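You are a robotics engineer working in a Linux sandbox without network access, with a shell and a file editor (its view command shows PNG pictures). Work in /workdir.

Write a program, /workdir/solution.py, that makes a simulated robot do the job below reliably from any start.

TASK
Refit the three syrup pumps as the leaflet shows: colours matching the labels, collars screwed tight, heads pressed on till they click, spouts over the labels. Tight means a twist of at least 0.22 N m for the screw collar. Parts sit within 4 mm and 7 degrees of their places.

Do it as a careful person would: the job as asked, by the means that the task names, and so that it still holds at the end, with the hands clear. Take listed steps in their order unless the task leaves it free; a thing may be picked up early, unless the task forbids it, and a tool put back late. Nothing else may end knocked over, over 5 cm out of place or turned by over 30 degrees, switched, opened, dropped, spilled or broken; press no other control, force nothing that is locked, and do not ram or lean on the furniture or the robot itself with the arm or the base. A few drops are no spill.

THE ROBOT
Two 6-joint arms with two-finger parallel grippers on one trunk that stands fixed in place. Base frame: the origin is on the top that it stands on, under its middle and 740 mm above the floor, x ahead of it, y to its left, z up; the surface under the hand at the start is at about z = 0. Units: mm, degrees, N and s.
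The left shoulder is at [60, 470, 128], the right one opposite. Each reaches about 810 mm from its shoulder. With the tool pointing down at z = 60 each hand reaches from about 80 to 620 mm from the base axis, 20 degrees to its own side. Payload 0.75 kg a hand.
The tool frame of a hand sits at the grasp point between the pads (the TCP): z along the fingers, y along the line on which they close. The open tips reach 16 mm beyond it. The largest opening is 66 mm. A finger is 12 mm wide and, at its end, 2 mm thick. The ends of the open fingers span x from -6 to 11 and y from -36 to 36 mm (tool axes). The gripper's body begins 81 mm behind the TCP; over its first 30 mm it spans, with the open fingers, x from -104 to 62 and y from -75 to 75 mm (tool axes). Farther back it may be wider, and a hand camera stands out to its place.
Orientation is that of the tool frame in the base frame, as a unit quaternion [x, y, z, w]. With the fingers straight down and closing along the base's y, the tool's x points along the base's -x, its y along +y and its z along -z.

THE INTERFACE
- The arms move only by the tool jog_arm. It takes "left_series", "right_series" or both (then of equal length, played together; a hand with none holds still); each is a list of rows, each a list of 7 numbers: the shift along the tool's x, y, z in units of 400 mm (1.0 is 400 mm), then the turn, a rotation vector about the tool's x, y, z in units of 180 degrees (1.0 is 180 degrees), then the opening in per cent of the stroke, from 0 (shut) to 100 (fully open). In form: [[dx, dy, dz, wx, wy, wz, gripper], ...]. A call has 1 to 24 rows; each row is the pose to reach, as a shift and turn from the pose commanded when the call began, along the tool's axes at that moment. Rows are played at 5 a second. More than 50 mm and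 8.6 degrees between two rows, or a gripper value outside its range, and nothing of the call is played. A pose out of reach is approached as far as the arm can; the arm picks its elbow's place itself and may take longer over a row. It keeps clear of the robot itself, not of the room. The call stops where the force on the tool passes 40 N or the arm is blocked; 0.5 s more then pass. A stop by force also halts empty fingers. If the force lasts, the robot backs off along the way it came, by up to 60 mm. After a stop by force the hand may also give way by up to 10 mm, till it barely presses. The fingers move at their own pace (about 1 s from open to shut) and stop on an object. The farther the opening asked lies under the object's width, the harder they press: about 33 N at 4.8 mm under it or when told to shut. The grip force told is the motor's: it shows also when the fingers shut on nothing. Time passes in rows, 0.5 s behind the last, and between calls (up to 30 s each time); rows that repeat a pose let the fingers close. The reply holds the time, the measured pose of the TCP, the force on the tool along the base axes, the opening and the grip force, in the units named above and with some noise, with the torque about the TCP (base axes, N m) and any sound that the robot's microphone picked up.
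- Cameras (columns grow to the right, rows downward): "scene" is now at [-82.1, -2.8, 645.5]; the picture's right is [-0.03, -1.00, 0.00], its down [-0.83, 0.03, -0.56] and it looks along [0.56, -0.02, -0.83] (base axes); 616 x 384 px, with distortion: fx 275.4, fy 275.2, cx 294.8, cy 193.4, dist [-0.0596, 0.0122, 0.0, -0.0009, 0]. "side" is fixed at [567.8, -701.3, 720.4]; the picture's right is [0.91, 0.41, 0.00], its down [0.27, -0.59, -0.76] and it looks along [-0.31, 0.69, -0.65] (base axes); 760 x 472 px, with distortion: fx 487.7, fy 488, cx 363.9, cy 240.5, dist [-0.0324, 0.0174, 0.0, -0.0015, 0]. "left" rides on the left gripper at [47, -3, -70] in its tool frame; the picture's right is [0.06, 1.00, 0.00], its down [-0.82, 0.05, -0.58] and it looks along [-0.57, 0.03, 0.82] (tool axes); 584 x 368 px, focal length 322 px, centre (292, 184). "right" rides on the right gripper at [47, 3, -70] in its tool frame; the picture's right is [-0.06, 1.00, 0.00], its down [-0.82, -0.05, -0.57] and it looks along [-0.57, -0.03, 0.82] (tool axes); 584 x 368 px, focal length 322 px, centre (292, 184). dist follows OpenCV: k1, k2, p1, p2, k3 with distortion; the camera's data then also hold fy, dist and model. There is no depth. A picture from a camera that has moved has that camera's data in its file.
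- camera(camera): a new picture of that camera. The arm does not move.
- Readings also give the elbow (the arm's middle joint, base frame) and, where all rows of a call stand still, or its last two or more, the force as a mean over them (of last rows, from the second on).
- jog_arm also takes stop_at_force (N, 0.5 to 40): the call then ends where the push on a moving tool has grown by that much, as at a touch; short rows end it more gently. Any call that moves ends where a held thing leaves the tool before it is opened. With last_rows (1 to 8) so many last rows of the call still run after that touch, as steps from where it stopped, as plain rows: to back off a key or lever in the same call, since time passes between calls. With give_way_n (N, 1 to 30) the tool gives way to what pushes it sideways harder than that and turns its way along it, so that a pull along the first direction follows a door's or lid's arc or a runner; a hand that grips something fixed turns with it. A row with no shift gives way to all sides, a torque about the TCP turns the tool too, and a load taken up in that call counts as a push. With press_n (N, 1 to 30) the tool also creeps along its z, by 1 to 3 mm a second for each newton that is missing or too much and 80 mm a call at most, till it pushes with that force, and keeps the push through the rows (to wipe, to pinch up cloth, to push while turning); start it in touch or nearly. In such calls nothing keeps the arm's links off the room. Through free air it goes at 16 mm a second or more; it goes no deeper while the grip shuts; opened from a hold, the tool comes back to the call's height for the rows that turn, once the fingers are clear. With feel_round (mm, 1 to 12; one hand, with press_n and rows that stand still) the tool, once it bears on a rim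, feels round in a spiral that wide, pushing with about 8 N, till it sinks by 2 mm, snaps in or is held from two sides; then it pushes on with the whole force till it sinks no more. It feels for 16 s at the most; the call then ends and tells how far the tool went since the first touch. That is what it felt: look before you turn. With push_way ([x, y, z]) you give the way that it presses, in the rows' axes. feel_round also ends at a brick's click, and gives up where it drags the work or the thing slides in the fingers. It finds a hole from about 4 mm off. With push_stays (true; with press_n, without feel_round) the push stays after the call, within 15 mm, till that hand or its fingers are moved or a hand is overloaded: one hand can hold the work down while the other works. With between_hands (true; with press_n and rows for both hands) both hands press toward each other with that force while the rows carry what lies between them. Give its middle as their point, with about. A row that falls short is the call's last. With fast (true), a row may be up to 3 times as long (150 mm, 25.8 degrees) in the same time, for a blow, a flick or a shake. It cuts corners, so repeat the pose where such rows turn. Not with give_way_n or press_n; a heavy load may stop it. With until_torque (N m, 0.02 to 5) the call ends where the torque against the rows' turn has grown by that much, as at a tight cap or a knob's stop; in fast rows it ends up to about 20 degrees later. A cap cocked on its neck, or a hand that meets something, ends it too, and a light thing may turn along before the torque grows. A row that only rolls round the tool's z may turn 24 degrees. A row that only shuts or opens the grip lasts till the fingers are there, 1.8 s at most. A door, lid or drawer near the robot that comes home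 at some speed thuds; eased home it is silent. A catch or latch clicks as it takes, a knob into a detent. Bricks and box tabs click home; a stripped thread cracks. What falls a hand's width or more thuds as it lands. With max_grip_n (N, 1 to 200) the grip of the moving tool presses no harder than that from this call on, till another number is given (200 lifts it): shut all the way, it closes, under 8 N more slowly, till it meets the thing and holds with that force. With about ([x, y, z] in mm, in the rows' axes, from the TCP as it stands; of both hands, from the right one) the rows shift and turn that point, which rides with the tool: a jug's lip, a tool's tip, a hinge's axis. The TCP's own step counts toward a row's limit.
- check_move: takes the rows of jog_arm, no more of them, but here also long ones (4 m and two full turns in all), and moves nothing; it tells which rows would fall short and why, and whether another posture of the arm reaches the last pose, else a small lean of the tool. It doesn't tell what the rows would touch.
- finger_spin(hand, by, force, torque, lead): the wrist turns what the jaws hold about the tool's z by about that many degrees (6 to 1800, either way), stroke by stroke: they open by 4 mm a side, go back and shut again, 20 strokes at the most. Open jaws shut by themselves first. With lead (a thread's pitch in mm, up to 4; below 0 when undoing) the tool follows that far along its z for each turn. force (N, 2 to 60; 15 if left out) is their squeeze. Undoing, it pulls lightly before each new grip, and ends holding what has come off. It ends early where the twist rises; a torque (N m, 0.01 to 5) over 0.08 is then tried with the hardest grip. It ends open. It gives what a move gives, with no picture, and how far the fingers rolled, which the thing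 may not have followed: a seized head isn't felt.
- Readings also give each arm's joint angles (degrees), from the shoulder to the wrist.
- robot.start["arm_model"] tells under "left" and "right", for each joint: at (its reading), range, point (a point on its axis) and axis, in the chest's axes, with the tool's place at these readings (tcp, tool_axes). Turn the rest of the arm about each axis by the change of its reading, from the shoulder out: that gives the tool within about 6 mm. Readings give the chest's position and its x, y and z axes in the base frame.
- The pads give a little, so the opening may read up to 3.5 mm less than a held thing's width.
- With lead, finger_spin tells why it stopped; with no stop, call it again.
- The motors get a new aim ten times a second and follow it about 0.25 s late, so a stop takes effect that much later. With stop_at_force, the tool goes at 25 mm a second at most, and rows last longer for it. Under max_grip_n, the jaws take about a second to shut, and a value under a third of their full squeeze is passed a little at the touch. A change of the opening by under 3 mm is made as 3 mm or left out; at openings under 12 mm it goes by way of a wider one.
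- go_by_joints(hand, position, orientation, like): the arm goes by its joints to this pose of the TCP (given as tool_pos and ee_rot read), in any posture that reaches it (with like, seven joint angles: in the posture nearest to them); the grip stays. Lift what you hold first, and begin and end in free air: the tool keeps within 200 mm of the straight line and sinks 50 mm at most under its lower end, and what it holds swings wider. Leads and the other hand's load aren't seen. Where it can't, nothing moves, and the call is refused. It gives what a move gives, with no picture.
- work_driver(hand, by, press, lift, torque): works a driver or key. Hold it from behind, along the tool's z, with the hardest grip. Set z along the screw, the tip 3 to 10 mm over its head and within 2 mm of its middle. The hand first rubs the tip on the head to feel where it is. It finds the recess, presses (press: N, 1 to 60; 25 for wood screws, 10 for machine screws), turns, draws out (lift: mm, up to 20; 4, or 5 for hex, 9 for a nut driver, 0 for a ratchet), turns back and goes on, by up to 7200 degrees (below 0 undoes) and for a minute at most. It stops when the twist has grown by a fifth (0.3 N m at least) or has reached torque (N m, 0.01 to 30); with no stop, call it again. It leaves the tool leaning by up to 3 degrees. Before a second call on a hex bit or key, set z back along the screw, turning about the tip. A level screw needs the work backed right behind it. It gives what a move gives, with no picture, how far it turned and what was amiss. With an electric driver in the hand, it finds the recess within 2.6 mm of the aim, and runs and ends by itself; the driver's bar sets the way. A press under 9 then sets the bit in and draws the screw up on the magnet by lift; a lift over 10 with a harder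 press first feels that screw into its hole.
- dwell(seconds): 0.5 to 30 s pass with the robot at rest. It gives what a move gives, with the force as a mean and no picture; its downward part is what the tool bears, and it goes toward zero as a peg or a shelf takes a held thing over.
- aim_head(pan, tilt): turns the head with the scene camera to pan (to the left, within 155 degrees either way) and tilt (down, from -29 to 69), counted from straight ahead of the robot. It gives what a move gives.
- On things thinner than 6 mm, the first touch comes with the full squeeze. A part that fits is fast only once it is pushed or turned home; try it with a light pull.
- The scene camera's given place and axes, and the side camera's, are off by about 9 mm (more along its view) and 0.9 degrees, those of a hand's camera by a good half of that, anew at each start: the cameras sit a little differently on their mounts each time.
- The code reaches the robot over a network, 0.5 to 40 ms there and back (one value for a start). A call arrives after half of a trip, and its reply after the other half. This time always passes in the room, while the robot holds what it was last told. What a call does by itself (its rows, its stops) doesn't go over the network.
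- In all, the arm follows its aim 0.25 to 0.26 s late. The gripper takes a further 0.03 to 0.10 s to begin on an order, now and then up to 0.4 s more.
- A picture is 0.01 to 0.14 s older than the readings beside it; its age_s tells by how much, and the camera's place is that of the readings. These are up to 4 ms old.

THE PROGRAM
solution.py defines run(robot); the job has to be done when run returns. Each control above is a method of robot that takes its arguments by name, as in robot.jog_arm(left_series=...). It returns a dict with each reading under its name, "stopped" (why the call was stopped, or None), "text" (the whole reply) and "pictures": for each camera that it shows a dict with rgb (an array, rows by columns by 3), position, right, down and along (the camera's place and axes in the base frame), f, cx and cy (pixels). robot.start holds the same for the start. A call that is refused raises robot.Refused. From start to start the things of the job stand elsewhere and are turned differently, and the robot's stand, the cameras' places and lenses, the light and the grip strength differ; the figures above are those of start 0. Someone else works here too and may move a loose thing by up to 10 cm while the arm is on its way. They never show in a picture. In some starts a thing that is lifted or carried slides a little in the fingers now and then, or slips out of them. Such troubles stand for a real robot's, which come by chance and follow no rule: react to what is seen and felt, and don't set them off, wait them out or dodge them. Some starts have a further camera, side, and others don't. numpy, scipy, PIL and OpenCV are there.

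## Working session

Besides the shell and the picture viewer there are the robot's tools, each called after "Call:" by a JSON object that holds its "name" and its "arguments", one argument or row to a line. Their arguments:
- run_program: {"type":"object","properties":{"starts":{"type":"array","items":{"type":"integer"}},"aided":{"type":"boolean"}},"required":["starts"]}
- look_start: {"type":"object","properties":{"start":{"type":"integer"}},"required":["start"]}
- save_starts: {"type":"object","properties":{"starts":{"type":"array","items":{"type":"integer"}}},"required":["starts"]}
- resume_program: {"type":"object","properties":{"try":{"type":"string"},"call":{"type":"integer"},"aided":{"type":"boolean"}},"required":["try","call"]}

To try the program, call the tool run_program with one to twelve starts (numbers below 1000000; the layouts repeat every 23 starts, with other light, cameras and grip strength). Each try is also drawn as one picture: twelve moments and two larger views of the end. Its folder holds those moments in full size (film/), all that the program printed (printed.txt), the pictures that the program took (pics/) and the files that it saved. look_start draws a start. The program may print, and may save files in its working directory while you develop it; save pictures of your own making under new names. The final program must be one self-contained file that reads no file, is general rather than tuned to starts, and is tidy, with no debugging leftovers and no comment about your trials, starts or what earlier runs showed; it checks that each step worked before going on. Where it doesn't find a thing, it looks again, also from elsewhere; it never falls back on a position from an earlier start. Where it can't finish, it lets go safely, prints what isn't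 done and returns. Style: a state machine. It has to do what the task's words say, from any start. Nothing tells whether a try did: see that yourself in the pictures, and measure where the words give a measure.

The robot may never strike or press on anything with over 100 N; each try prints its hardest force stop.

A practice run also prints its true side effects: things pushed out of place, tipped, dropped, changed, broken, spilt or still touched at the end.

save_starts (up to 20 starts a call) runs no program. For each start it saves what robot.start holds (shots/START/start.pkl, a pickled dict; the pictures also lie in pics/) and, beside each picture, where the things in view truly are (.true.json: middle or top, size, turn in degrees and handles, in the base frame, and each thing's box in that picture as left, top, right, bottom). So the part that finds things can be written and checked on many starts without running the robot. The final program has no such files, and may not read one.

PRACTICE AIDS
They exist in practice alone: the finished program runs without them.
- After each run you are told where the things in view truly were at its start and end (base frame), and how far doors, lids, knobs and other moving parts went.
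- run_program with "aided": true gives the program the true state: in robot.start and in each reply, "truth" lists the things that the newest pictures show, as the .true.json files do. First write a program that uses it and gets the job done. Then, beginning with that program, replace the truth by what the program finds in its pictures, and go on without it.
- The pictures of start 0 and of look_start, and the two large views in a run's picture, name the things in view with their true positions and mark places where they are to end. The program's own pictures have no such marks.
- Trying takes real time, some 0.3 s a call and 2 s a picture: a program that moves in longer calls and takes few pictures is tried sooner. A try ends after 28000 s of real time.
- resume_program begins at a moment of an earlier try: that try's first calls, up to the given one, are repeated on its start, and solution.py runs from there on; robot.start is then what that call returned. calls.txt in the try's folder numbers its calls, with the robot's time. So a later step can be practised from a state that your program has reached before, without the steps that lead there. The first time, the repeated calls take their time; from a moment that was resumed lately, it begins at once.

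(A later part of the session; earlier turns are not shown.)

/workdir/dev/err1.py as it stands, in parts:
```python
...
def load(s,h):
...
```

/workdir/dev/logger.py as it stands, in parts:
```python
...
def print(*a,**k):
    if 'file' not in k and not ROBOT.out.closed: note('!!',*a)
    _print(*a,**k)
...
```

Call:
{"name": "run_program", "arguments": {
  "starts": [30,31,32,33,34,35,37,38,40,41,42,43],
  "aided": true
}}

```text
start 30: the program ran to its end; ended at 871 s after 518 calls; force stops 0; side effects: none; picture: runs/024_start30/film.png
truly, at the start (base frame, mm): pump barrel middle [442.0, 313.0, 66.0], turned -84.0 degrees; pump spring middle [167.0, 346.0, 33.0], turned -73.0 degrees; orange plunger middle [127.0, 272.0, 31.0], turned -73.0 degrees; pump barrel middle [448.0, 253.0, 66.0], turned -84.0 degrees; pump spring middle [184.0, 289.0, 33.0], turned -73.0 degrees; green plunger middle [144.0, 214.0, 31.0], turned -73.0 degrees; pump barrel middle [454.0, 194.0, 66.0], turned -84.0 degrees; pump spring middle [201.0, 232.0, 33.0], turned -73.0 degrees; pink plunger middle [110.0, 329.0, 31.0], turned -73.0 degrees; screw collar middle [119.0, -117.0, 18.0], turned 100.0 degrees; orange pump head middle [386.0, -331.0, 12.0], turned -149.0 degrees; screw collar middle [191.0, -233.0, 18.0], turned 102.0 degrees; green pump head middle [357.0, -96.0, 12.0], turned -120.0 degrees; screw collar middle [91.0, -315.0, 18.0], turned 62.0 degrees; pink pump head middle [194.0, -338.0, 12.0], turned -72.0 degrees; syrup station middle [235.0, 0.0, 59.0], turned -90.0 degrees
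truly, at the end (base frame, mm): pump barrel middle [235.0, 0.0, 84.0], turned -92.0 degrees; pump spring middle [237.0, -91.0, 108.0], turned 28.0 degrees; orange plunger middle [235.0, 89.0, 154.0], turned 36.0 degrees; pump barrel middle [235.0, 89.0, 84.0], turned -79.0 degrees; pump spring middle [235.0, 0.0, 108.0], turned 5.0 degrees; green plunger middle [236.0, 0.0, 154.0], turned -69.0 degrees; pump barrel middle [236.0, -90.0, 84.0], turned -154.0 degrees; pump spring middle [235.0, 88.0, 108.0], turned -67.0 degrees; pink plunger middle [236.0, -90.0, 154.0], turned 67.0 degrees; screw collar middle [235.0, 90.0, 124.0], turned 83.0 degrees; orange pump head middle [217.0, 89.0, 181.0], turned -89.0 degrees; screw collar middle [235.0, 0.0, 124.0], turned 47.0 degrees; green pump head middle [217.0, 0.0, 180.0], turned -88.0 degrees; screw collar middle [235.0, -90.0, 124.0], turned -105.0 degrees; pink pump head middle [217.0, -90.0, 180.0], turned -90.0 degrees; drying stand middle [448.0, 254.0, 50.0], turned -84.0 degrees
pick: the left hand lost its load
pick: the left hand lost its load
All three pumps are refitted.
calls 518 real 808 cpu 44

start 31: the program ran to its end; ended at 1010 s after 548 calls; force stops 0; side effects: none; picture: runs/024_start31/film.png
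truly, at the start (base frame, mm): pump barrel middle [427.0, 316.0, 66.0], turned -124.0 degrees; pump spring middle [234.0, 376.0, 33.0], turned -80.0 degrees; orange plunger middle [185.0, 307.0, 31.0], turned -80.0 degrees; pump barrel middle [394.0, 266.0, 66.0], turned -124.0 degrees; pump spring middle [244.0, 317.0, 33.0], turned -80.0 degrees; green plunger middle [195.0, 248.0, 31.0], turned -80.0 degrees; pump barrel middle [361.0, 216.0, 66.0], turned -124.0 degrees; pump spring middle [254.0, 258.0, 33.0], turned -80.0 degrees; pink plunger middle [175.0, 366.0, 31.0], turned -80.0 degrees; screw collar middle [212.0, -213.0, 18.0], turned 122.0 degrees; orange pump head middle [350.0, -371.0, 12.0], turned -114.0 degrees; screw collar middle [78.0, -271.0, 18.0], turned 58.0 degrees; green pump head middle [353.0, -152.0, 12.0], turned -67.0 degrees; screw collar middle [181.0, -419.0, 18.0], turned 111.0 degrees; pink pump head middle [378.0, -219.0, 12.0], turned -78.0 degrees; drying stand middle [394.0, 266.0, 50.0], turned -124.0 degrees
truly, at the end (base frame, mm): pump barrel middle [233.0, -1.0, 84.0], turned -179.0 degrees; pump spring middle [234.0, -92.0, 108.0], turned -73.0 degrees; orange plunger middle [233.0, 88.0, 154.0], turned -120.0 degrees; pump barrel middle [234.0, -92.0, 84.0], turned -172.0 degrees; pump spring middle [233.0, 88.0, 108.0], turned 137.0 degrees; green plunger middle [234.0, -1.0, 154.0], turned -90.0 degrees; pump barrel middle [234.0, 88.0, 84.0], turned 84.0 degrees; pump spring middle [232.0, -1.0, 108.0], turned -106.0 degrees; pink plunger middle [234.0, -92.0, 154.0], turned 99.0 degrees; screw collar middle [233.0, 88.0, 124.0], turned 138.0 degrees; orange pump head middle [215.0, 88.0, 180.0], turned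 -90.0 degrees; screw collar middle [233.0, -2.0, 124.0], turned 148.0 degrees; green pump head middle [215.0, -1.0, 180.0], turned -90.0 degrees; screw collar middle [233.0, -92.0, 124.0], turned -12.0 degrees; pink pump head middle [216.0, -92.0, 180.0], turned -90.0 degrees; drying stand middle [389.0, 268.0, 50.0], turned -122.0 degrees
pick: the stand has come up with the barrel
insert: the barrel isn't between the fingers
approach: the right arm didn't get there: out of reach
approach: the right arm didn't get there: out of reach
approach: the collar needs another grasp
approach: the right arm didn't get there: out of reach
approach: the right arm didn't get there: out of reach
approach: the right arm didn't get there: out of reach
approach: the collar needs another grasp
All three pumps are refitted.
calls 548 real 917 cpu 91

start 32: the program ran to its end; ended at 816 s after 476 calls; force stops 0; side effects: none; picture: runs/024_start32/film.png
truly, at the start (base frame, mm): pump barrel middle [395.0, 270.0, 66.0], turned -75.0 degrees; pump spring middle [196.0, 387.0, 33.0], turned -55.0 degrees; orange plunger middle [181.0, 304.0, 31.0], turned -55.0 degrees; pump barrel middle [411.0, 212.0, 66.0], turned -75.0 degrees; pump spring middle [230.0, 338.0, 33.0], turned -55.0 degrees; green plunger middle [215.0, 255.0, 31.0], turned -55.0 degrees; pump barrel middle [427.0, 154.0, 66.0], turned -75.0 degrees; pump spring middle [264.0, 289.0, 33.0], turned -55.0 degrees; pink plunger middle [146.0, 353.0, 31.0], turned -55.0 degrees; screw collar middle [96.0, -179.0, 18.0], turned 59.0 degrees; orange pump head middle [417.0, -363.0, 12.0], turned -143.0 degrees; screw collar middle [183.0, -316.0, 18.0], turned 85.0 degrees; green pump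 head middle [248.0, -192.0, 12.0], turned -126.0 degrees; screw collar middle [108.0, -308.0, 18.0], turned 56.0 degrees; pink pump head middle [296.0, -259.0, 12.0], turned -81.0 degrees; drying stand middle [411.0, 212.0, 50.0], turned -75.0 degrees
truly, at the end (base frame, mm): pump barrel middle [236.0, 90.0, 84.0], turned -113.0 degrees; pump spring middle [235.0, -90.0, 108.0], turned 44.0 degrees; orange plunger middle [236.0, 90.0, 154.0], turned 29.0 degrees; pump barrel middle [235.0, -90.0, 84.0], turned -110.0 degrees; pump spring middle [236.0, 0.0, 108.0], turned -75.0 degrees; green plunger middle [236.0, 0.0, 154.0], turned -73.0 degrees; pump barrel middle [236.0, 0.0, 84.0], turned -132.0 degrees; pump spring middle [236.0, 91.0, 108.0], turned -77.0 degrees; pink plunger middle [235.0, -91.0, 154.0], turned 70.0 degrees; screw collar middle [235.0, 90.0, 124.0], turned 57.0 degrees; orange pump head middle [218.0, 90.0, 180.0], turned -90.0 degrees; screw collar middle [235.0, 0.0, 124.0], turned 26.0 degrees; green pump head middle [218.0, 0.0, 181.0], turned -90.0 degrees; screw collar middle [235.0, -90.0, 124.0], turned -73.0 degrees; pink pump head middle [217.0, -91.0, 180.0], turned -90.0 degrees; peg board middle [204.0, 323.0, 13.0], turned -55.0 degrees
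All three pumps are refitted.
calls 476 real 772 cpu 41

start 33: the program ran to its end; ended at 970 s after 558 calls; force stops 0; side effects: none; picture: runs/024_start33/film.png
truly, at the start (base frame, mm): pump barrel middle [380.0, 344.0, 66.0], turned -72.0 degrees; pump spring middle [240.0, 357.0, 33.0], turned -113.0 degrees; orange plunger middle [162.0, 325.0, 31.0], turned -113.0 degrees; pump barrel middle [399.0, 287.0, 66.0], turned -72.0 degrees; pump spring middle [217.0, 302.0, 33.0], turned -113.0 degrees; green plunger middle [138.0, 270.0, 31.0], turned -113.0 degrees; pump barrel middle [418.0, 230.0, 66.0], turned -72.0 degrees; pump spring middle [194.0, 247.0, 33.0], turned -113.0 degrees; pink plunger middle [185.0, 380.0, 31.0], turned -113.0 degrees; screw collar middle [75.0, -205.0, 18.0], turned 85.0 degrees; orange pump head middle [417.0, -346.0, 12.0], turned -77.0 degrees; screw collar middle [167.0, -290.0, 18.0], turned 92.0 degrees; green pump head middle [292.0, -211.0, 12.0], turned -95.0 degrees; screw collar middle [78.0, -313.0, 18.0], turned 117.0 degrees; pink pump head middle [269.0, -296.0, 12.0], turned -83.0 degrees; leaflet middle [512.0, -60.0, 133.0], turned -77.0 degrees
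truly, at the end (base frame, mm): pump barrel middle [234.0, 88.0, 84.0], turned -111.0 degrees; pump spring middle [234.0, -93.0, 108.0], turned -140.0 degrees; orange plunger middle [235.0, 88.0, 154.0], turned -26.0 degrees; pump barrel middle [234.0, -92.0, 84.0], turned -114.0 degrees; pump spring middle [235.0, -2.0, 108.0], turned -148.0 degrees; green plunger middle [235.0, -2.0, 154.0], turned 0.0 degrees; pump barrel middle [235.0, -1.0, 84.0], turned -110.0 degrees; pump spring middle [235.0, 88.0, 108.0], turned -130.0 degrees; pink plunger middle [234.0, -93.0, 154.0], turned 67.0 degrees; screw collar middle [233.0, -92.0, 124.0], turned 39.0 degrees; orange pump head middle [216.0, 88.0, 180.0], turned -91.0 degrees; screw collar middle [235.0, 88.0, 124.0], turned 32.0 degrees; green pump head middle [217.0, -2.0, 181.0], turned -90.0 degrees; screw collar middle [234.0, -2.0, 124.0], turned -42.0 degrees; pink pump head middle [216.0, -92.0, 181.0], turned -91.0 degrees; drying stand middle [395.0, 288.0, 50.0], turned -72.0 degrees
insert: the left arm can't reach
carry: the pink plunger can't be brought to its place in this grasp
approach: the collar has moved
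approach: the collar isn't where it was
All three pumps are refitted.
calls 558 real 878 cpu 68

start 34: the program ran to its end; ended at 1058 s after 600 calls; force stops 0; side effects: none; picture: runs/024_start34/film.png
truly, at the start (base frame, mm): pump barrel middle [409.0, 299.0, 66.0], turned -76.0 degrees; pump spring middle [213.0, 300.0, 33.0], turned -125.0 degrees; orange plunger middle [129.0, 286.0, 31.0], turned -125.0 degrees; pump barrel middle [424.0, 240.0, 66.0], turned -76.0 degrees; pump spring middle [178.0, 251.0, 33.0], turned -125.0 degrees; green plunger middle [95.0, 236.0, 31.0], turned -125.0 degrees; pump barrel middle [438.0, 182.0, 66.0], turned -76.0 degrees; pump spring middle [144.0, 202.0, 33.0], turned -125.0 degrees; pink plunger middle [164.0, 335.0, 31.0], turned -125.0 degrees; screw collar middle [228.0, -215.0, 18.0], turned 90.0 degrees; orange pump head middle [381.0, -375.0, 12.0], turned -115.0 degrees; screw collar middle [70.0, -256.0, 18.0], turned 111.0 degrees; green pump head middle [362.0, -195.0, 12.0], turned -112.0 degrees; screw collar middle [175.0, -288.0, 18.0], turned 108.0 degrees; pink pump head middle [275.0, -301.0, 12.0], turned -51.0 degrees; drying stand middle [424.0, 240.0, 50.0], turned -76.0 degrees
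truly, at the end (base frame, mm): pump barrel middle [236.0, 89.0, 84.0], turned -122.0 degrees; pump spring middle [235.0, -90.0, 108.0], turned -111.0 degrees; orange plunger middle [236.0, 89.0, 154.0], turned -8.0 degrees; pump barrel middle [235.0, -90.0, 84.0], turned -109.0 degrees; pump spring middle [235.0, -1.0, 108.0], turned -138.0 degrees; green plunger middle [235.0, -1.0, 154.0], turned -10.0 degrees; pump barrel middle [235.0, -1.0, 84.0], turned -128.0 degrees; pump spring middle [236.0, 89.0, 108.0], turned -121.0 degrees; pink plunger middle [235.0, -90.0, 154.0], turned -61.0 degrees; screw collar middle [235.0, 89.0, 124.0], turned 80.0 degrees; orange pump head middle [218.0, 89.0, 181.0], turned -91.0 degrees; screw collar middle [234.0, -91.0, 124.0], turned -43.0 degrees; green pump head middle [217.0, -1.0, 180.0], turned -90.0 degrees; screw collar middle [235.0, -1.0, 124.0], turned 13.0 degrees; pink pump head middle [217.0, -91.0, 180.0], turned -90.0 degrees; drying stand middle [423.0, 241.0, 50.0], turned -76.0 degrees
pick: the stand has come up with the barrel
approach: the green plunger needs another grasp
carry: the left hand lost its load
carry: the orange head can't be brought to its place in this grasp
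All three pumps are refitted.
calls 600 real 961 cpu 87

start 35: the program ran to its end; ended at 888 s after 529 calls; force stops 0; side effects: none; picture: runs/024_start35/film.png
truly, at the start (base frame, mm): pump barrel middle [455.0, 278.0, 66.0], turned -108.0 degrees; pump spring middle [189.0, 333.0, 33.0], turned -77.0 degrees; orange plunger middle [145.0, 261.0, 31.0], turned -77.0 degrees; pump barrel middle [436.0, 221.0, 66.0], turned -108.0 degrees; pump spring middle [203.0, 275.0, 33.0], turned -77.0 degrees; green plunger middle [158.0, 202.0, 31.0], turned -77.0 degrees; pump barrel middle [418.0, 164.0, 66.0], turned -108.0 degrees; pump spring middle [217.0, 216.0, 33.0], turned -77.0 degrees; pink plunger middle [131.0, 319.0, 31.0], turned -77.0 degrees; screw collar middle [124.0, -156.0, 18.0], turned 88.0 degrees; orange pump head middle [333.0, -369.0, 12.0], turned -84.0 degrees; screw collar middle [168.0, -300.0, 18.0], turned 127.0 degrees; green pump head middle [164.0, -215.0, 12.0], turned -89.0 degrees; screw collar middle [221.0, -380.0, 18.0], turned 106.0 degrees; pink pump head middle [294.0, -265.0, 12.0], turned -64.0 degrees; drying stand middle [436.0, 221.0, 50.0], turned -108.0 degrees
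truly, at the end (base frame, mm): pump barrel middle [234.0, -90.0, 84.0], turned -90.0 degrees; pump spring middle [235.0, -90.0, 108.0], turned 52.0 degrees; orange plunger middle [236.0, 90.0, 154.0], turned 10.0 degrees; pump barrel middle [234.0, -1.0, 84.0], turned -143.0 degrees; pump spring middle [234.0, -1.0, 108.0], turned -111.0 degrees; green plunger middle [234.0, -1.0, 154.0], turned -85.0 degrees; pump barrel middle [236.0, 89.0, 84.0], turned -134.0 degrees; pump spring middle [236.0, 90.0, 108.0], turned -83.0 degrees; pink plunger middle [234.0, -90.0, 154.0], turned 74.0 degrees; screw collar middle [235.0, 89.0, 124.0], turned 68.0 degrees; orange pump head middle [218.0, 90.0, 180.0], turned -90.0 degrees; screw collar middle [234.0, -91.0, 124.0], turned 144.0 degrees; green pump head middle [216.0, -1.0, 180.0], turned -90.0 degrees; screw collar middle [235.0, -1.0, 124.0], turned 46.0 degrees; pink pump head middle [216.0, -90.0, 181.0], turned -91.0 degrees; peg board middle [170.0, 271.0, 13.0], turned -77.0 degrees
approach: the barrel isn't where it was
All three pumps are refitted.
calls 529 real 838 cpu 44

start 37: the program ran to its end; ended at 830 s after 482 calls; force stops 0; side effects: none; picture: runs/024_start37/film.png
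truly, at the start (base frame, mm): pump barrel middle [446.0, 292.0, 66.0], turned -86.0 degrees; pump spring middle [119.0, 259.0, 33.0], turned -83.0 degrees; orange plunger middle [67.0, 192.0, 31.0], turned -83.0 degrees; pump barrel middle [450.0, 232.0, 66.0], turned -86.0 degrees; pump spring middle [126.0, 200.0, 33.0], turned -83.0 degrees; green plunger middle [75.0, 132.0, 31.0], turned -83.0 degrees; pump barrel middle [455.0, 172.0, 66.0], turned -86.0 degrees; pump spring middle [134.0, 140.0, 33.0], turned -83.0 degrees; pink plunger middle [59.0, 251.0, 31.0], turned -83.0 degrees; screw collar middle [182.0, -200.0, 18.0], turned 117.0 degrees; orange pump head middle [400.0, -295.0, 12.0], turned -143.0 degrees; screw collar middle [78.0, -261.0, 18.0], turned 113.0 degrees; green pump head middle [326.0, -216.0, 12.0], turned -96.0 degrees; screw collar middle [197.0, -346.0, 18.0], turned 90.0 degrees; pink pump head middle [302.0, -348.0, 12.0], turned -86.0 degrees; drying stand middle [450.0, 232.0, 50.0], turned -86.0 degrees
truly, at the end (base frame, mm): pump barrel middle [235.0, 90.0, 84.0], turned -150.0 degrees; pump spring middle [235.0, -91.0, 108.0], turned 3.0 degrees; orange plunger middle [235.0, 90.0, 154.0], turned -60.0 degrees; pump barrel middle [235.0, -90.0, 84.0], turned -120.0 degrees; pump spring middle [234.0, 89.0, 108.0], turned -76.0 degrees; green plunger middle [236.0, 0.0, 154.0], turned -61.0 degrees; pump barrel middle [235.0, 0.0, 84.0], turned -147.0 degrees; pump spring middle [236.0, 0.0, 108.0], turned -115.0 degrees; pink plunger middle [235.0, -91.0, 154.0], turned 31.0 degrees; screw collar middle [235.0, 90.0, 124.0], turned 90.0 degrees; orange pump head middle [217.0, 90.0, 180.0], turned -90.0 degrees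; screw collar middle [235.0, 0.0, 124.0], turned -179.0 degrees; green pump head middle [217.0, 0.0, 181.0], turned -90.0 degrees; screw collar middle [235.0, -90.0, 124.0], turned -66.0 degrees; pink pump head middle [217.0, -91.0, 180.0], turned -90.0 degrees; drying stand middle [447.0, 232.0, 50.0], turned -87.0 degrees
approach: the collar isn't where it was
All three pumps are refitted.
calls 482 real 757 cpu 42

start 38: the program ran to its end; ended at 861 s after 509 calls; force stops 0; side effects: none; picture: runs/024_start38/film.png
truly, at the start (base frame, mm): pump barrel middle [431.0, 264.0, 66.0], turned -109.0 degrees; pump spring middle [214.0, 342.0, 33.0], turned -76.0 degrees; orange plunger middle [171.0, 269.0, 31.0], turned -76.0 degrees; pump barrel middle [412.0, 207.0, 66.0], turned -109.0 degrees; pump spring middle [229.0, 284.0, 33.0], turned -76.0 degrees; green plunger middle [186.0, 211.0, 31.0], turned -76.0 degrees; pump barrel middle [393.0, 150.0, 66.0], turned -109.0 degrees; pump spring middle [244.0, 226.0, 33.0], turned -76.0 degrees; pink plunger middle [156.0, 327.0, 31.0], turned -76.0 degrees; screw collar middle [94.0, -103.0, 18.0], turned 69.0 degrees; orange pump head middle [217.0, -324.0, 12.0], turned -122.0 degrees; screw collar middle [95.0, -221.0, 18.0], turned 103.0 degrees; green pump head middle [364.0, -232.0, 12.0], turned -117.0 degrees; screw collar middle [91.0, -293.0, 18.0], turned 115.0 degrees; pink pump head middle [311.0, -335.0, 12.0], turned -56.0 degrees; syrup station middle [235.0, 0.0, 59.0], turned -90.0 degrees
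truly, at the end (base frame, mm): pump barrel middle [234.0, 0.0, 84.0], turned -156.0 degrees; pump spring middle [235.0, 89.0, 108.0], turned -94.0 degrees; orange plunger middle [235.0, 90.0, 154.0], turned -82.0 degrees; pump barrel middle [234.0, -90.0, 84.0], turned -145.0 degrees; pump spring middle [234.0, 0.0, 108.0], turned -112.0 degrees; green plunger middle [235.0, 0.0, 154.0], turned -93.0 degrees; pump barrel middle [235.0, 90.0, 84.0], turned -135.0 degrees; pump spring middle [234.0, -89.0, 108.0], turned -99.0 degrees; pink plunger middle [234.0, -90.0, 154.0], turned 18.0 degrees; screw collar middle [235.0, 90.0, 124.0], turned 92.0 degrees; orange pump head middle [217.0, 90.0, 180.0], turned -91.0 degrees; screw collar middle [235.0, 0.0, 124.0], turned 47.0 degrees; green pump head middle [216.0, 1.0, 180.0], turned -90.0 degrees; screw collar middle [235.0, -90.0, 124.0], turned -54.0 degrees; pink pump head middle [216.0, -90.0, 180.0], turned -90.0 degrees; peg board middle [197.0, 280.0, 13.0], turned -75.0 degrees
pick: the stand has come up with the barrel
All three pumps are refitted.
calls 509 real 800 cpu 44

start 40: the program ran to its end; ended at 1147 s after 615 calls; force stops 0; side effects: none; picture: runs/024_start40/film.png
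truly, at the start (base frame, mm): pump barrel middle [361.0, 392.0, 66.0], turned -88.0 degrees; pump spring middle [234.0, 345.0, 33.0], turned -92.0 degrees; orange plunger middle [173.0, 287.0, 31.0], turned -92.0 degrees; pump barrel middle [363.0, 332.0, 66.0], turned -88.0 degrees; pump spring middle [233.0, 285.0, 33.0], turned -92.0 degrees; green plunger middle [171.0, 227.0, 31.0], turned -92.0 degrees; pump barrel middle [364.0, 272.0, 66.0], turned -88.0 degrees; pump spring middle [231.0, 225.0, 33.0], turned -92.0 degrees; pink plunger middle [175.0, 347.0, 31.0], turned -92.0 degrees; screw collar middle [62.0, -106.0, 18.0], turned 80.0 degrees; orange pump head middle [392.0, -385.0, 12.0], turned -140.0 degrees; screw collar middle [186.0, -210.0, 18.0], turned 120.0 degrees; green pump head middle [349.0, -131.0, 12.0], turned -78.0 degrees; screw collar middle [185.0, -403.0, 18.0], turned 99.0 degrees; pink pump head middle [209.0, -298.0, 12.0], turned -81.0 degrees; syrup station middle [235.0, 0.0, 59.0], turned -90.0 degrees
truly, at the end (base frame, mm): pump barrel middle [235.0, 91.0, 84.0], turned -132.0 degrees; pump spring middle [235.0, 2.0, 108.0], turned -128.0 degrees; orange plunger middle [234.0, 91.0, 154.0], turned -13.0 degrees; pump barrel middle [235.0, -90.0, 84.0], turned -142.0 degrees; pump spring middle [234.0, -91.0, 108.0], turned -94.0 degrees; green plunger middle [234.0, 0.0, 154.0], turned -101.0 degrees; pump barrel middle [234.0, 1.0, 84.0], turned -134.0 degrees; pump spring middle [235.0, 92.0, 108.0], turned -90.0 degrees; pink plunger middle [235.0, -90.0, 154.0], turned 1.0 degrees; screw collar middle [235.0, 90.0, 124.0], turned 77.0 degrees; orange pump head middle [216.0, 91.0, 181.0], turned -90.0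 degrees; screw collar middle [235.0, 0.0, 124.0], turned 111.0 degrees; green pump head middle [216.0, 0.0, 180.0], turned -90.0 degrees; screw collar middle [235.0, -90.0, 124.0], turned -21.0 degrees; pink pump head middle [217.0, -90.0, 180.0], turned -90.0 degrees; drying stand middle [363.0, 333.0, 50.0], turned -88.0 degrees
carry: the orange head has been pushed askew in the fingers
carry: the orange head has been pushed askew in the fingers
approach: the green head needs another grasp
All three pumps are refitted.
calls 615 real 1023 cpu 137

start 41: the program ran to its end; ended at 951 s after 576 calls; force stops 0; side effects: none; picture: runs/024_start41/film.png
truly, at the start (base frame, mm): pump barrel middle [467.0, 272.0, 66.0], turned -95.0 degrees; pump spring middle [329.0, 316.0, 33.0], turned -116.0 degrees; orange plunger middle [248.0, 289.0, 31.0], turned -116.0 degrees; pump barrel middle [462.0, 212.0, 66.0], turned -95.0 degrees; pump spring middle [302.0, 262.0, 33.0], turned -116.0 degrees; green plunger middle [222.0, 235.0, 31.0], turned -116.0 degrees; pump barrel middle [456.0, 153.0, 66.0], turned -95.0 degrees; pump spring middle [275.0, 208.0, 33.0], turned -116.0 degrees; pink plunger middle [275.0, 342.0, 31.0], turned -116.0 degrees; screw collar middle [121.0, -201.0, 18.0], turned 79.0 degrees; orange pump head middle [334.0, -398.0, 12.0], turned -107.0 degrees; screw collar middle [118.0, -314.0, 18.0], turned 111.0 degrees; green pump head middle [400.0, -102.0, 12.0], turned -85.0 degrees; screw collar middle [218.0, -384.0, 18.0], turned 115.0 degrees; pink pump head middle [309.0, -297.0, 12.0], turned -44.0 degrees; syrup station middle [235.0, 0.0, 59.0], turned -90.0 degrees
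truly, at the end (base frame, mm): pump barrel middle [234.0, 89.0, 84.0], turned -77.0 degrees; pump spring middle [234.0, -3.0, 108.0], turned -147.0 degrees; orange plunger middle [235.0, 89.0, 154.0], turned -146.0 degrees; pump barrel middle [234.0, -91.0, 84.0], turned -129.0 degrees; pump spring middle [234.0, 88.0, 108.0], turned -146.0 degrees; green plunger middle [234.0, -2.0, 154.0], turned -132.0 degrees; pump barrel middle [234.0, -2.0, 84.0], turned -153.0 degrees; pump spring middle [233.0, -91.0, 108.0], turned -136.0 degrees; pink plunger middle [234.0, -91.0, 154.0], turned -150.0 degrees; screw collar middle [234.0, -91.0, 124.0], turned 45.0 degrees; orange pump head middle [216.0, 89.0, 180.0], turned -90.0 degrees; screw collar middle [234.0, -1.0, 124.0], turned -13.0 degrees; green pump head middle [216.0, -2.0, 181.0], turned -90.0 degrees; screw collar middle [235.0, 89.0, 124.0], turned 6.0 degrees; pink pump head middle [216.0, -91.0, 180.0], turned -90.0 degrees; peg board middle [274.0, 276.0, 13.0], turned -116.0 degrees
pick: the fingers haven't caught the collar
All three pumps are refitted.
calls 576 real 856 cpu 57

start 42: the program ran to its end; ended at 846 s after 506 calls; force stops 0; side effects: none; picture: runs/024_start42/film.png
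truly, at the start (base frame, mm): pump barrel middle [449.0, 297.0, 66.0], turned -126.0 degrees; pump spring middle [246.0, 358.0, 33.0], turned -82.0 degrees; orange plunger middle [194.0, 290.0, 31.0], turned -82.0 degrees; pump barrel middle [414.0, 249.0, 66.0], turned -126.0 degrees; pump spring middle [254.0, 298.0, 33.0], turned -82.0 degrees; green plunger middle [202.0, 231.0, 31.0], turned -82.0 degrees; pump barrel middle [378.0, 201.0, 66.0], turned -126.0 degrees; pump spring middle [262.0, 239.0, 33.0], turned -82.0 degrees; pink plunger middle [186.0, 350.0, 31.0], turned -82.0 degrees; screw collar middle [223.0, -216.0, 18.0], turned 105.0 degrees; orange pump head middle [425.0, -274.0, 12.0], turned -142.0 degrees; screw collar middle [117.0, -230.0, 18.0], turned 69.0 degrees; green pump head middle [413.0, -174.0, 12.0], turned -74.0 degrees; screw collar middle [115.0, -312.0, 18.0], turned 52.0 degrees; pink pump head middle [307.0, -325.0, 12.0], turned -37.0 degrees; syrup station middle [235.0, 0.0, 59.0], turned -90.0 degrees
truly, at the end (base frame, mm): pump barrel middle [235.0, 0.0, 84.0], turned -171.0 degrees; pump spring middle [234.0, 90.0, 108.0], turned -98.0 degrees; orange plunger middle [235.0, 91.0, 154.0], turned -87.0 degrees; pump barrel middle [235.0, -90.0, 84.0], turned -177.0 degrees; pump spring middle [236.0, 0.0, 108.0], turned -103.0 degrees; green plunger middle [235.0, 0.0, 154.0], turned -91.0 degrees; pump barrel middle [234.0, 91.0, 84.0], turned -149.0 degrees; pump spring middle [236.0, -91.0, 108.0], turned -108.0 degrees; pink plunger middle [235.0, -90.0, 154.0], turned 120.0 degrees; screw collar middle [235.0, 90.0, 124.0], turned 82.0 degrees; orange pump head middle [216.0, 91.0, 180.0], turned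 -90.0 degrees; screw collar middle [235.0, 0.0, 124.0], turned -10.0 degrees; green pump head middle [217.0, 0.0, 180.0], turned -90.0 degrees; screw collar middle [235.0, -90.0, 124.0], turned -78.0 degrees; pink pump head middle [217.0, -90.0, 180.0], turned -90.0 degrees; peg board middle [222.0, 296.0, 13.0], turned -83.0 degrees
All three pumps are refitted.
calls 506 real 794 cpu 39

start 43: the program ran to its end; ended at 1011 s after 545 calls; force stops 0; side effects: none; picture: runs/024_start43/film.png
truly, at the start (base frame, mm): pump barrel middle [359.0, 291.0, 66.0], turned -67.0 degrees; pump spring middle [60.0, 263.0, 33.0], turned -84.0 degrees; orange plunger middle [7.0, 197.0, 31.0], turned -84.0 degrees; pump barrel middle [383.0, 236.0, 66.0], turned -67.0 degrees; pump spring middle [67.0, 204.0, 33.0], turned -84.0 degrees; green plunger middle [14.0, 137.0, 31.0], turned -84.0 degrees; pump barrel middle [407.0, 181.0, 66.0], turned -67.0 degrees; pump spring middle [74.0, 144.0, 33.0], turned -84.0 degrees; pink plunger middle [1.0, 257.0, 31.0], turned -84.0 degrees; screw collar middle [80.0, -196.0, 18.0], turned 89.0 degrees; orange pump head middle [332.0, -293.0, 12.0], turned -139.0 degrees; screw collar middle [145.0, -204.0, 18.0], turned 70.0 degrees; green pump head middle [308.0, -178.0, 12.0], turned -116.0 degrees; screw collar middle [170.0, -351.0, 18.0], turned 104.0 degrees; pink pump head middle [143.0, -135.0, 12.0], turned -73.0 degrees; drying stand middle [383.0, 236.0, 50.0], turned -67.0 degrees
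truly, at the end (base frame, mm): pump barrel middle [185.0, 140.0, 84.0], turned -90.0 degrees; pump spring middle [185.0, -41.0, 108.0], turned 173.0 degrees; orange plunger middle [185.0, 140.0, 154.0], turned -52.0 degrees; pump barrel middle [185.0, -40.0, 84.0], turned -131.0 degrees; pump spring middle [186.0, 140.0, 108.0], turned -71.0 degrees; green plunger middle [185.0, 50.0, 154.0], turned -71.0 degrees; pump barrel middle [185.0, 50.0, 84.0], turned -117.0 degrees; pump spring middle [185.0, 51.0, 108.0], turned -68.0 degrees; pink plunger middle [185.0, -41.0, 154.0], turned -145.0 degrees; screw collar middle [185.0, 140.0, 124.0], turned 113.0 degrees; orange pump head middle [182.0, -225.0, 12.0], turned -76.0 degrees; screw collar middle [185.0, -40.0, 124.0], turned 88.0 degrees; green pump head middle [308.0, -178.0, 12.0], turned -116.0 degrees; screw collar middle [185.0, 50.0, 124.0], turned -67.0 degrees; pink pump head middle [143.0, -135.0, 12.0], turned -73.0 degrees; drying stand middle [381.0, 238.0, 50.0], turned -66.0 degrees
pick: the stand has come up with the barrel
approach: the collar has moved
approach: the collar isn't where it was
carry: the station has been moved
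carry: the station has been moved
carry: the station has been moved
carry: the station has been moved
carry: the station has been moved
carry: the station has been moved
carry: the station has been moved
carry: the station has been moved
carry: the station has been moved
carry: the station has been moved
Not done: orange head (orange pump), green head (green pump), pink head (pink pump)
calls 545 real 885 cpu 82
```

```bash
cd /workdir && n=$(grep -m1 "station has been moved" runs/024_start43/notes.txt | cut -d' ' -f1); awk -v a=$((n-14)) -v b=$((n+14)) '$1>=a && $1<=b' runs/024_start43/notes.txt | cut -c1-150; cat dev/g6.py; cat dev/g3.py
```

```text
451 == check
452 station 106 0.76 [ 0.6 -1.2  0.3  0.   0.  -0.1]
452 mouth seen 0.09 16.23
452 on pump 0.48
452 sits [0.  0.  1.2 0.  0.  0. ]
452 == choose orange head orange
452 plan orange head orange [ 337.4 -307.6   -0.3] 27.47 right [ 0.  0. 20.] [-0.5 -0.4 -0.8] None
452 == approach
455 spout 0.62
455 sighted 0.75 0.69 [ 2.7  0.8  0.6  0.   0.  -0.6]
457 second 0.63 [-0.5  0.2  0.4  0.   0.  -0.2]
458 == pick
459 gripped 27.00 [-1.4 -1.3  3. ]
460 == carry
462 held 0.54 [ 0.1  0.1 -0.7] [-0.3  0.9 -0.1]
462 station 0 0.00 [-9.  -9.  -0.2  0.   0.   0. ]
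465 !! carry: the station has been moved
465 == recover
466 == carry
469 held 0.58 [ 0.1  0.  -0.2] [-0.1 -0.  -0.1]
469 station 0 0.00 [-9. -9.  0.  0.  0.  0.]
472 !! carry: the station has been moved
472 == recover
473 == carry
476 held 0.60 [ 0.1  0.  -0.2] [-0.1  0.1 -0.1]
476 station 0 0.00 [-9. -9.  0.  0.  0.  0.]
479 !! carry: the station has been moved
479 == recover
from lib import *
# g6 RUN SCALE N... : zoomed views with held part and the guide at its nominal seat
run=sys.argv[1]; ims=[]
for v in load_views(run,ns=list(map(int,sys.argv[3:]))):
    g={'barrel':NECK}.get(v.kind.name,PLUNGERS[v.job[1]] if v.kind.shape.spout else BARREL)
    seat=seat_of(v,g.seat)
    it=[(g.seated,seat)]+([(v.kind.shape,v.tool*v.held)] if v.held else [])
    s=float(sys.argv[2])
    for items in ([],it):
        im=draw(v,items,s); c=v.project(seat(g.shape.height*UP))*s; h=160
        x,y=int(np.clip(c[0]-h,0,im.shape[1]-2*h)),int(np.clip(c[1]-h+40,0,im.shape[0]-2*h))
        im=im[y:y+2*h,x:x+2*h].copy(); cv2.putText(im,str(v.n)+' '+v.tag,(5,20),0,.6,(255,255,0)); ims.append(im)
mont(ims,4,'m1.png')
from lib import *
run=sys.argv[1]; ims=[]
for v in load_views(run,ns=list(map(int,sys.argv[3:]))):
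    it=[(v.kind.shape,v.thing)] if v.thing and v.tag=='approach' else [(v.kind.shape,v.tool*v.held)] if v.held else []
    im=draw(v,it,float(sys.argv[2])); cv2.putText(im,str(v.n)+' '+v.tag,(5,20),0,.6,(255,255,0)); ims.append(im)
mont(ims,int(1300/ims[0].shape[1]) or 1,'m1.png')
```

```bash
cd /workdir && grep -n '!!' runs/024_start*/notes.txt | grep -v "All three\|calls\|station has been" | sed 's/runs.024_//; s/.notes.txt:[0-9]*:/ /' | cut -c1-130; grep -h " station " runs/024*/notes.txt | awk '$2=="station"{print $3,$4}' | sort -n | awk '{a[NR]=$0} END{print NR; for(i=1;i<=40;i++) printf "%s | ", a[i]}'
```

```text
start30 76 !! pick: the left hand lost its load
start30 87 !! pick: the left hand lost its load
start31 78 !! pick: the stand has come up with the barrel
start31 96 !! insert: the barrel isn't between the fingers
start31 389 !! approach: the right arm didn't get there: out of reach
start31 400 !! approach: the right arm didn't get there: out of reach
start31 405 !! approach: the collar needs another grasp
start31 412 !! approach: the right arm didn't get there: out of reach
start31 420 !! approach: the right arm didn't get there: out of reach
start31 426 !! approach: the right arm didn't get there: out of reach
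start31 433 !! approach: the collar needs another grasp
start33 255 !! insert: the left arm can't reach
start33 256 !! carry: the pink plunger can't be brought to its place in this grasp
start33 297 !! approach: the collar has moved
start33 301 !! approach: the collar isn't where it was
start34 99 !! pick: the stand has come up with the barrel
start34 224 !! approach: the green plunger needs another grasp
start34 253 !! carry: the left hand lost its load
start34 517 !! carry: the orange head can't be brought to its place in this grasp
start35 98 !! approach: the barrel isn't where it was
start37 293 !! approach: the collar isn't where it was
start38 79 !! pick: the stand has come up with the barrel
start40 456 !! carry: the orange head has been pushed askew in the fingers
start40 509 !! carry: the orange head has been pushed askew in the fingers
start40 570 !! approach: the green head needs another grasp
start41 307 !! pick: the fingers haven't caught the collar
start43 98 !! pick: the stand has come up with the barrel
start43 328 !! approach: the collar has moved
start43 332 !! approach: the collar isn't where it was
start43 545 !! Not done: orange head (orange pump), green head (green pump), pink head (pink pump)
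467
0 0.00 | 0 0.00 | 0 0.00 | 0 0.00 | 0 0.00 | 0 0.00 | 0 0.00 | 0 0.00 | 0 0.00 | 0 0.00 | 1 0.07 | 15 0.48 | 21 0.46 | 22 0.73 | 23 0.66 | 24 0.67 | 33 0.73 | 35 0.81 | 40 0.70 | 41 0.71 | 41 0.93 | 43 0.72 | 44 0.92 | 46 0.71 | 46 0.75 | 46 0.87 | 49 0.77 | 49 0.82 | 50 0.68 | 50 0.85 | 50 0.88 | 50 0.89 | 51 0.80 | 52 0.81 | 53 0.71 | 54 0.87 | 54 0.90 | 54 0.92 | 55 0.81 | 56 0.69 | 
```

```bash
cd /workdir/dev && python3 g3.py 024_start43 1.1 462 469
```

```text
(no output)
```

View /workdir/dev/m1.png

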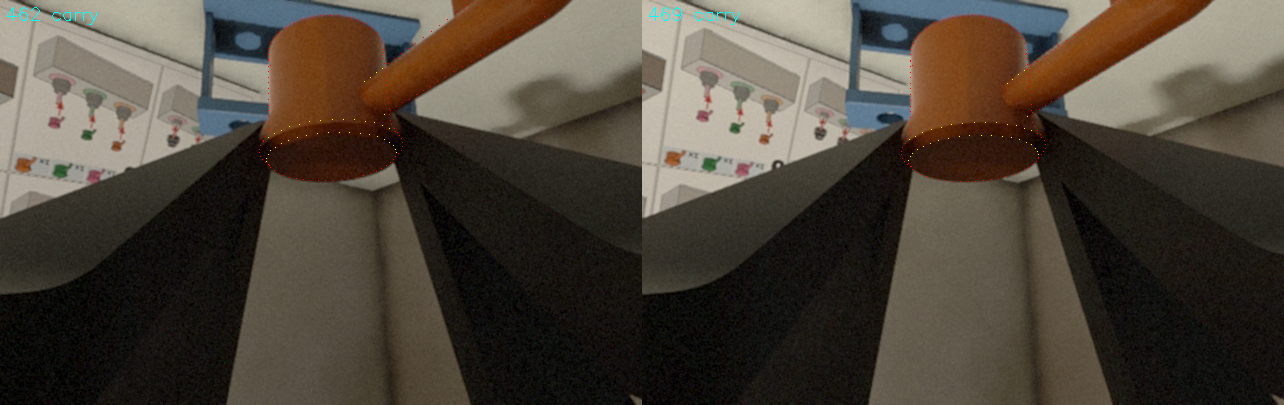

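```bash
cd /workdir && for r in 30:70:90 31:72:100 34:92:108 38:72:88 43:92:106; do IFS=: read s a b <<< $r; echo "--- $s"; dev/nt 024_start$s $a $b 'see \|spout\|slots\|mouth seen\|station\|guide' | cut -c1-110; done; grep -h "holder stand" runs/024*/notes.txt | awk '{print $5}' | sort -n | tr '\n' ' '
```

```text
--- 30
71 second 0.56 [-0.7  0.   1.5  0.   0.  -0. ]
72 == pick
73 gripped 21.30 [ 0.7 -1.1  4.9]
75 holder stand 49 0.74 [-0.2  0.   0. ]
76 >> stopped in row 6 (left hand): the held thing left the tool; the commanded pose is now the measured one
76 !! pick: the left hand lost its load
76 == recover
78 plan barrel orange [450.4 194.2  12. ] 6.47 left [  0.    0.  100.5] [ 0.1  0.2 -1. ] None
80 holder stand 24 0.60 [ 0.6 -0.6 -0.2]
80 sighted 0.52 0.67 [-0.6 -0.3  2.5  0.   0.  -1.2]
82 second 0.70 [-0.7  0.3  1.3  0.   0.   0. ]
83 == pick
84 gripped 21.10 [-0.1 -1.3  5.5]
86 holder stand 17 0.68 [ 0.3 -0.7  0. ]
87 >> stopped in row 4 (left hand): the held thing left the tool; the commanded pose is now the measured one
87 !! pick: the left hand lost its load
87 == recover
89 plan barrel orange [445.  253.9  12. ] 2.42 left [  0.    0.  100.5] [ 0.1  0.  -1. ] None
--- 31
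72 second 0.62 [-0.4  0.3  1.3  0.   0.  -0. ]
73 == pick
74 gripped 21.20 [ 1.5 -1.1  0.4]
76 holder stand 15 0.28 [ 2.1 -4.4  0.5]
78 !! pick: the stand has come up with the barrel
78 == recover
80 plan barrel orange [362.  215.8  16.5] 0.72 left [  0.    0.  100.5] [-0. -0. -1.] None
82 holder stand 38 0.76 [-2.4 -1.6 -0.2]
82 sighted 0.53 0.67 [-0.7 -2.1  1.3  0.   0.   0. ]
84 second 0.62 [ 0.   0.3 -0.9  0.   0.  -3.2]
85 == pick
86 gripped 20.80 [ 0.5 -0.4  4.7]
88 holder stand 33 0.80 [-0.3  0.  -0.1]
91 held 0.58 [-0.4 -0.3  1.9] [ 0.  -0.   0.1]
94 mouth [-0.3  0.   7.3] [-0.  -0.1 -0. ]
95 in 81 [-0.3 -0.1 82.1] [ 1.1 -2.8  2. ] None
96 >> stopped in row 8 (left hand): the held thing left the tool; the commanded pose is now the measured one
96 !! insert: the barrel isn't between the fingers
96 == recover
99 sits [0.  0.  1.2 0.  0.  0. ]
99 plan barrel green [430.4 315.   12. ] 1.86 left [  0.    0.  100.5] [ 0.  -0.1 -1. ] None
--- 34
93 second 0.70 [-0.4 -0.   1.6  0.   0.   0. ]
94 == pick
95 gripped 21.40 [-2.   0.4  3.2]
97 holder stand 12 0.46 [-0.9  0.4 -0.1]
99 !! pick: the stand has come up with the barrel
99 == recover
102 plan barrel green [433.1 181.1  15. ] 3.20 left [  0.    0.  100.5] [ 0.1  0.2 -1. ] None
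104 holder stand 22 0.55 [-0.   0.2 -0. ]
104 sighted 0.71 0.69 [ 0.2 -0.1  0.8  0.   0.   0. ]
106 second 0.66 [ 0.1 -0.2 -0.4  0.   0.   0.1]
108 == pick
--- 38
73 second 0.69 [-0.4  0.6  0.8  0.   0.   0. ]
74 == pick
75 gripped 20.80 [-0.7  0.4  3.9]
77 holder stand 5 0.14 [3.2 1.  0. ]
79 !! pick: the stand has come up with the barrel
79 == recover
82 plan barrel orange [391.8 149.8  13.7] 1.19 left [  0.    0.  100.5] [-0. -0. -1.] None
84 holder stand 32 0.67 [ 1.7 -4.  -0. ]
84 sighted 0.53 0.65 [ 1.1 -3.1  0.4  0.   0.  -0. ]
86 second 0.65 [ 0.2 -0.2 -0.6  0.   0.  -0. ]
87 == pick
88 gripped 20.80 [ 0.4 -0.1  4.8]
--- 43
92 second 0.64 [-0.7  0.4  2.   0.   0.   0. ]
93 == pick
94 gripped 20.90 [-0.7 -0.4  4.6]
96 holder stand 6 0.16 [1.4 2.4 0. ]
98 !! pick: the stand has come up with the barrel
98 == recover
100 plan barrel green [398.9 183.9  15.4] 5.15 left [  0.    0.  100.5] [ 0.1  0.1 -1. ] None
102 holder stand 25 0.54 [-1.5  5.4 -0.1]
102 sighted 0.48 0.45 [ 1.1 -0.8 -0.4  0.   0.  -0. ]
104 second 0.60 [ 0.6 -0.   0.2  0.   0.  -0. ]
105 == pick
106 gripped 20.80 [-0.8  0.1  3.8]
0.14 0.16 0.28 0.30 0.37 0.41 0.46 0.54 0.54 0.55 0.55 0.56 0.57 0.57 0.57 0.58 0.58 0.58 0.59 0.60 0.60 0.61 0.61 0.62 0.62 0.63 0.64 0.65 0.65 0.65 0.65 0.66 0.67 0.68 0.68 0.69 0.70 0.70 0.72 0.72 0.72 0.72 0.73 0.73 0.74 0.74 0.75 0.75 0.75 0.76 0.76 0.76 0.76 0.78 0.80 0.80 0.81 0.82 0.82 0.83 0.83 0.83 0.83 0.83 0.86 0.86 0.86 0.87 0.88 0.88 0.89 0.90 0.90 0.90 0.91 0.91 0.91 0.93 0.93 0.94 0.94 0.94 0.94 0.97 1.00 
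```

```bash
cd /workdir && W=260 dev/nt 024_start31 385 445 'see \|spout\|slots'; python3 - <<'E'
import pickle
L={e[0]:e for e in pickle.load(open('/workdir/runs/024_start31/log.pkl','rb'))}
for n in (389,400,412,420,426): print(n,L[n][3]['right_joint angles'],L[n][3]['right_tool_pos'],[l for l in L[n][3]['text'].split('\n') if 'reach' in l])
E
```

```text
388 sighted 0.49 0.55 [-1.5  0.1  0.6  0.   0.   0. ]
389 >> right hand out of reach, approached as far as the arm can: row 4 (row 4: the arm would meet the robot's body; short by 5.0 mm and 0.0 degrees)
389 !! approach: the right arm didn't get there: out of reach
389 == recover
392 plan collar pink [ 178.8 -417.4    0.4] 18.29 right [ 0.   0.  30.5] [-0.4  0.1 -0.9] None
396 sighted 0.60 0.68 [-1.3  0.  -1.2  0.   0.   1.1]
398 second 0.57 [-0.4  0.  -0.4  0.   0.   2.6]
400 >> right hand out of reach, approached as far as the arm can: row 1 (row 1: the arm would meet the robot's body; short by 3.0 mm and 1.0 degrees)
400 !! approach: the right arm didn't get there: out of reach
400 == recover
403 plan collar pink [ 177.1 -417.4   -1.1] 45.00 right [ 0.   0.  30.5] [-0.6  0.2 -0.8] None
405 sighted 0.59 0.60 [-0.9  0.7 -0.2  0.   0.  -1.7]
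405 !! approach: the collar needs another grasp
405 == recover
407 plan collar pink [ 176.2 -416.7   -1.3] 46.36 right [ 0.   0.  30.5] [-0.6  0.1 -0.8] None
409 sighted 0.58 0.59 [ 0.1 -0.4  0.2  0.   0.   2.4]
411 second 0.52 [ 0.  -0.   0.2  0.   0.  -3.6]
412 >> right hand out of reach, approached as far as the arm can: row 4 (row 4: the arm would meet the robot's body; short by 5.0 mm and 2.0 degrees)
412 !! approach: the right arm didn't get there: out of reach
412 == recover
415 plan collar pink [ 176.2 -417.1   -1. ] 47.97 right [ 0.   0.  30.5] [-0.2 -0.4 -0.9] None
419 sighted 0.50 0.57 [ 1.9 -1.5  0.1  0.   0.   0.1]
420 >> right hand out of reach, approached as far as the arm can: row 4 (row 4: the arm would meet the robot's body; short by 3.0 mm and 0.0 degrees)
420 !! approach: the right arm didn't get there: out of reach
420 == recover
423 plan collar pink [ 178.1 -418.6   -0.9] 71.09 right [ 0.   0.  30.5] [-0.2 -0.6 -0.8] None
425 sighted 0.50 0.53 [ 0.2 -0.4  0.2  0.   0.   0.4]
426 >> right hand out of reach, approached as far as the arm can: row 3 (row 3: the arm would meet the robot's body; short by 6.0 mm and 0.0 degrees)
426 !! approach: the right arm didn't get there: out of reach
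426 == recover
429 plan collar pink [ 178.3 -418.9   -0.7] 71.21 right [ 0.   0.  30.5] [-0.6  0.2 -0.8] None
433 sighted 0.58 0.62 [-2.1  2.6 -0.3  0.   0.   0.6]
433 !! approach: the collar needs another grasp
433 == recover
435 plan collar pink [ 176.2 -416.4   -1. ] 72.83 right [ 0.   0.  30.5] [-0.4 -0.  -0.9] None
437 sighted 0.56 0.59 [ 1.  -1.3 -0.2  0.   0.  -0.4]
439 second 0.57 [-0.4  0.1 -0.   0.   0.   2.9]
440 == pick
441 gripped 29.00 [ 1.7 -0.8  5.9]
445 held 0.52 [ 7.6  0.5 -4. ] [-0.1 16.7  1.3]
445 station 115 0.92 [-0.4 -0.8 -0.2  0.   0.  -0.1]
445 guide 0.67 124 0.72 [ 0.9  0.6 -0. ]
389 [40.6, -10.2, 0.0, 142.6, -10.0, 75.4, 164.6] [185.2, -406.9, 57.4] ["right hand out of reach, approached as far as the arm can: row 4 (row 4: the arm would meet the robot's body; short by 5.0 mm and 0.0 degrees)"]
400 [10.4, -12.9, 0.0, 147.2, 8.9, 68.6, -165.8] [182.6, -418.5, 42.0] ["right hand out of reach, approached as far as the arm can: row 1 (row 1: the arm would meet the robot's body; short by 3.0 mm and 1.0 degrees)"]
412 [5.5, -0.7, 0.0, 140.9, 11.5, 77.0, -168.9] [185.6, -418.8, 41.8] ["right hand out of reach, approached as far as the arm can: row 4 (row 4: the arm would meet the robot's body; short by 5.0 mm and 2.0 degrees)"]
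420 [36.7, -14.0, 0.0, 144.6, -8.0, 72.2, 164.5] [186.0, -409.4, 55.9] ["right hand out of reach, approached as far as the arm can: row 4 (row 4: the arm would meet the robot's body; short by 3.0 mm and 0.0 degrees)"]
426 [45.8, -1.5, 0.0, 138.7, -12.6, 80.3, 166.0] [186.3, -401.8, 54.1] ["right hand out of reach, approached as far as the arm can: row 3 (row 3: the arm would meet the robot's body; short by 6.0 mm and 0.0 degrees)"]
```

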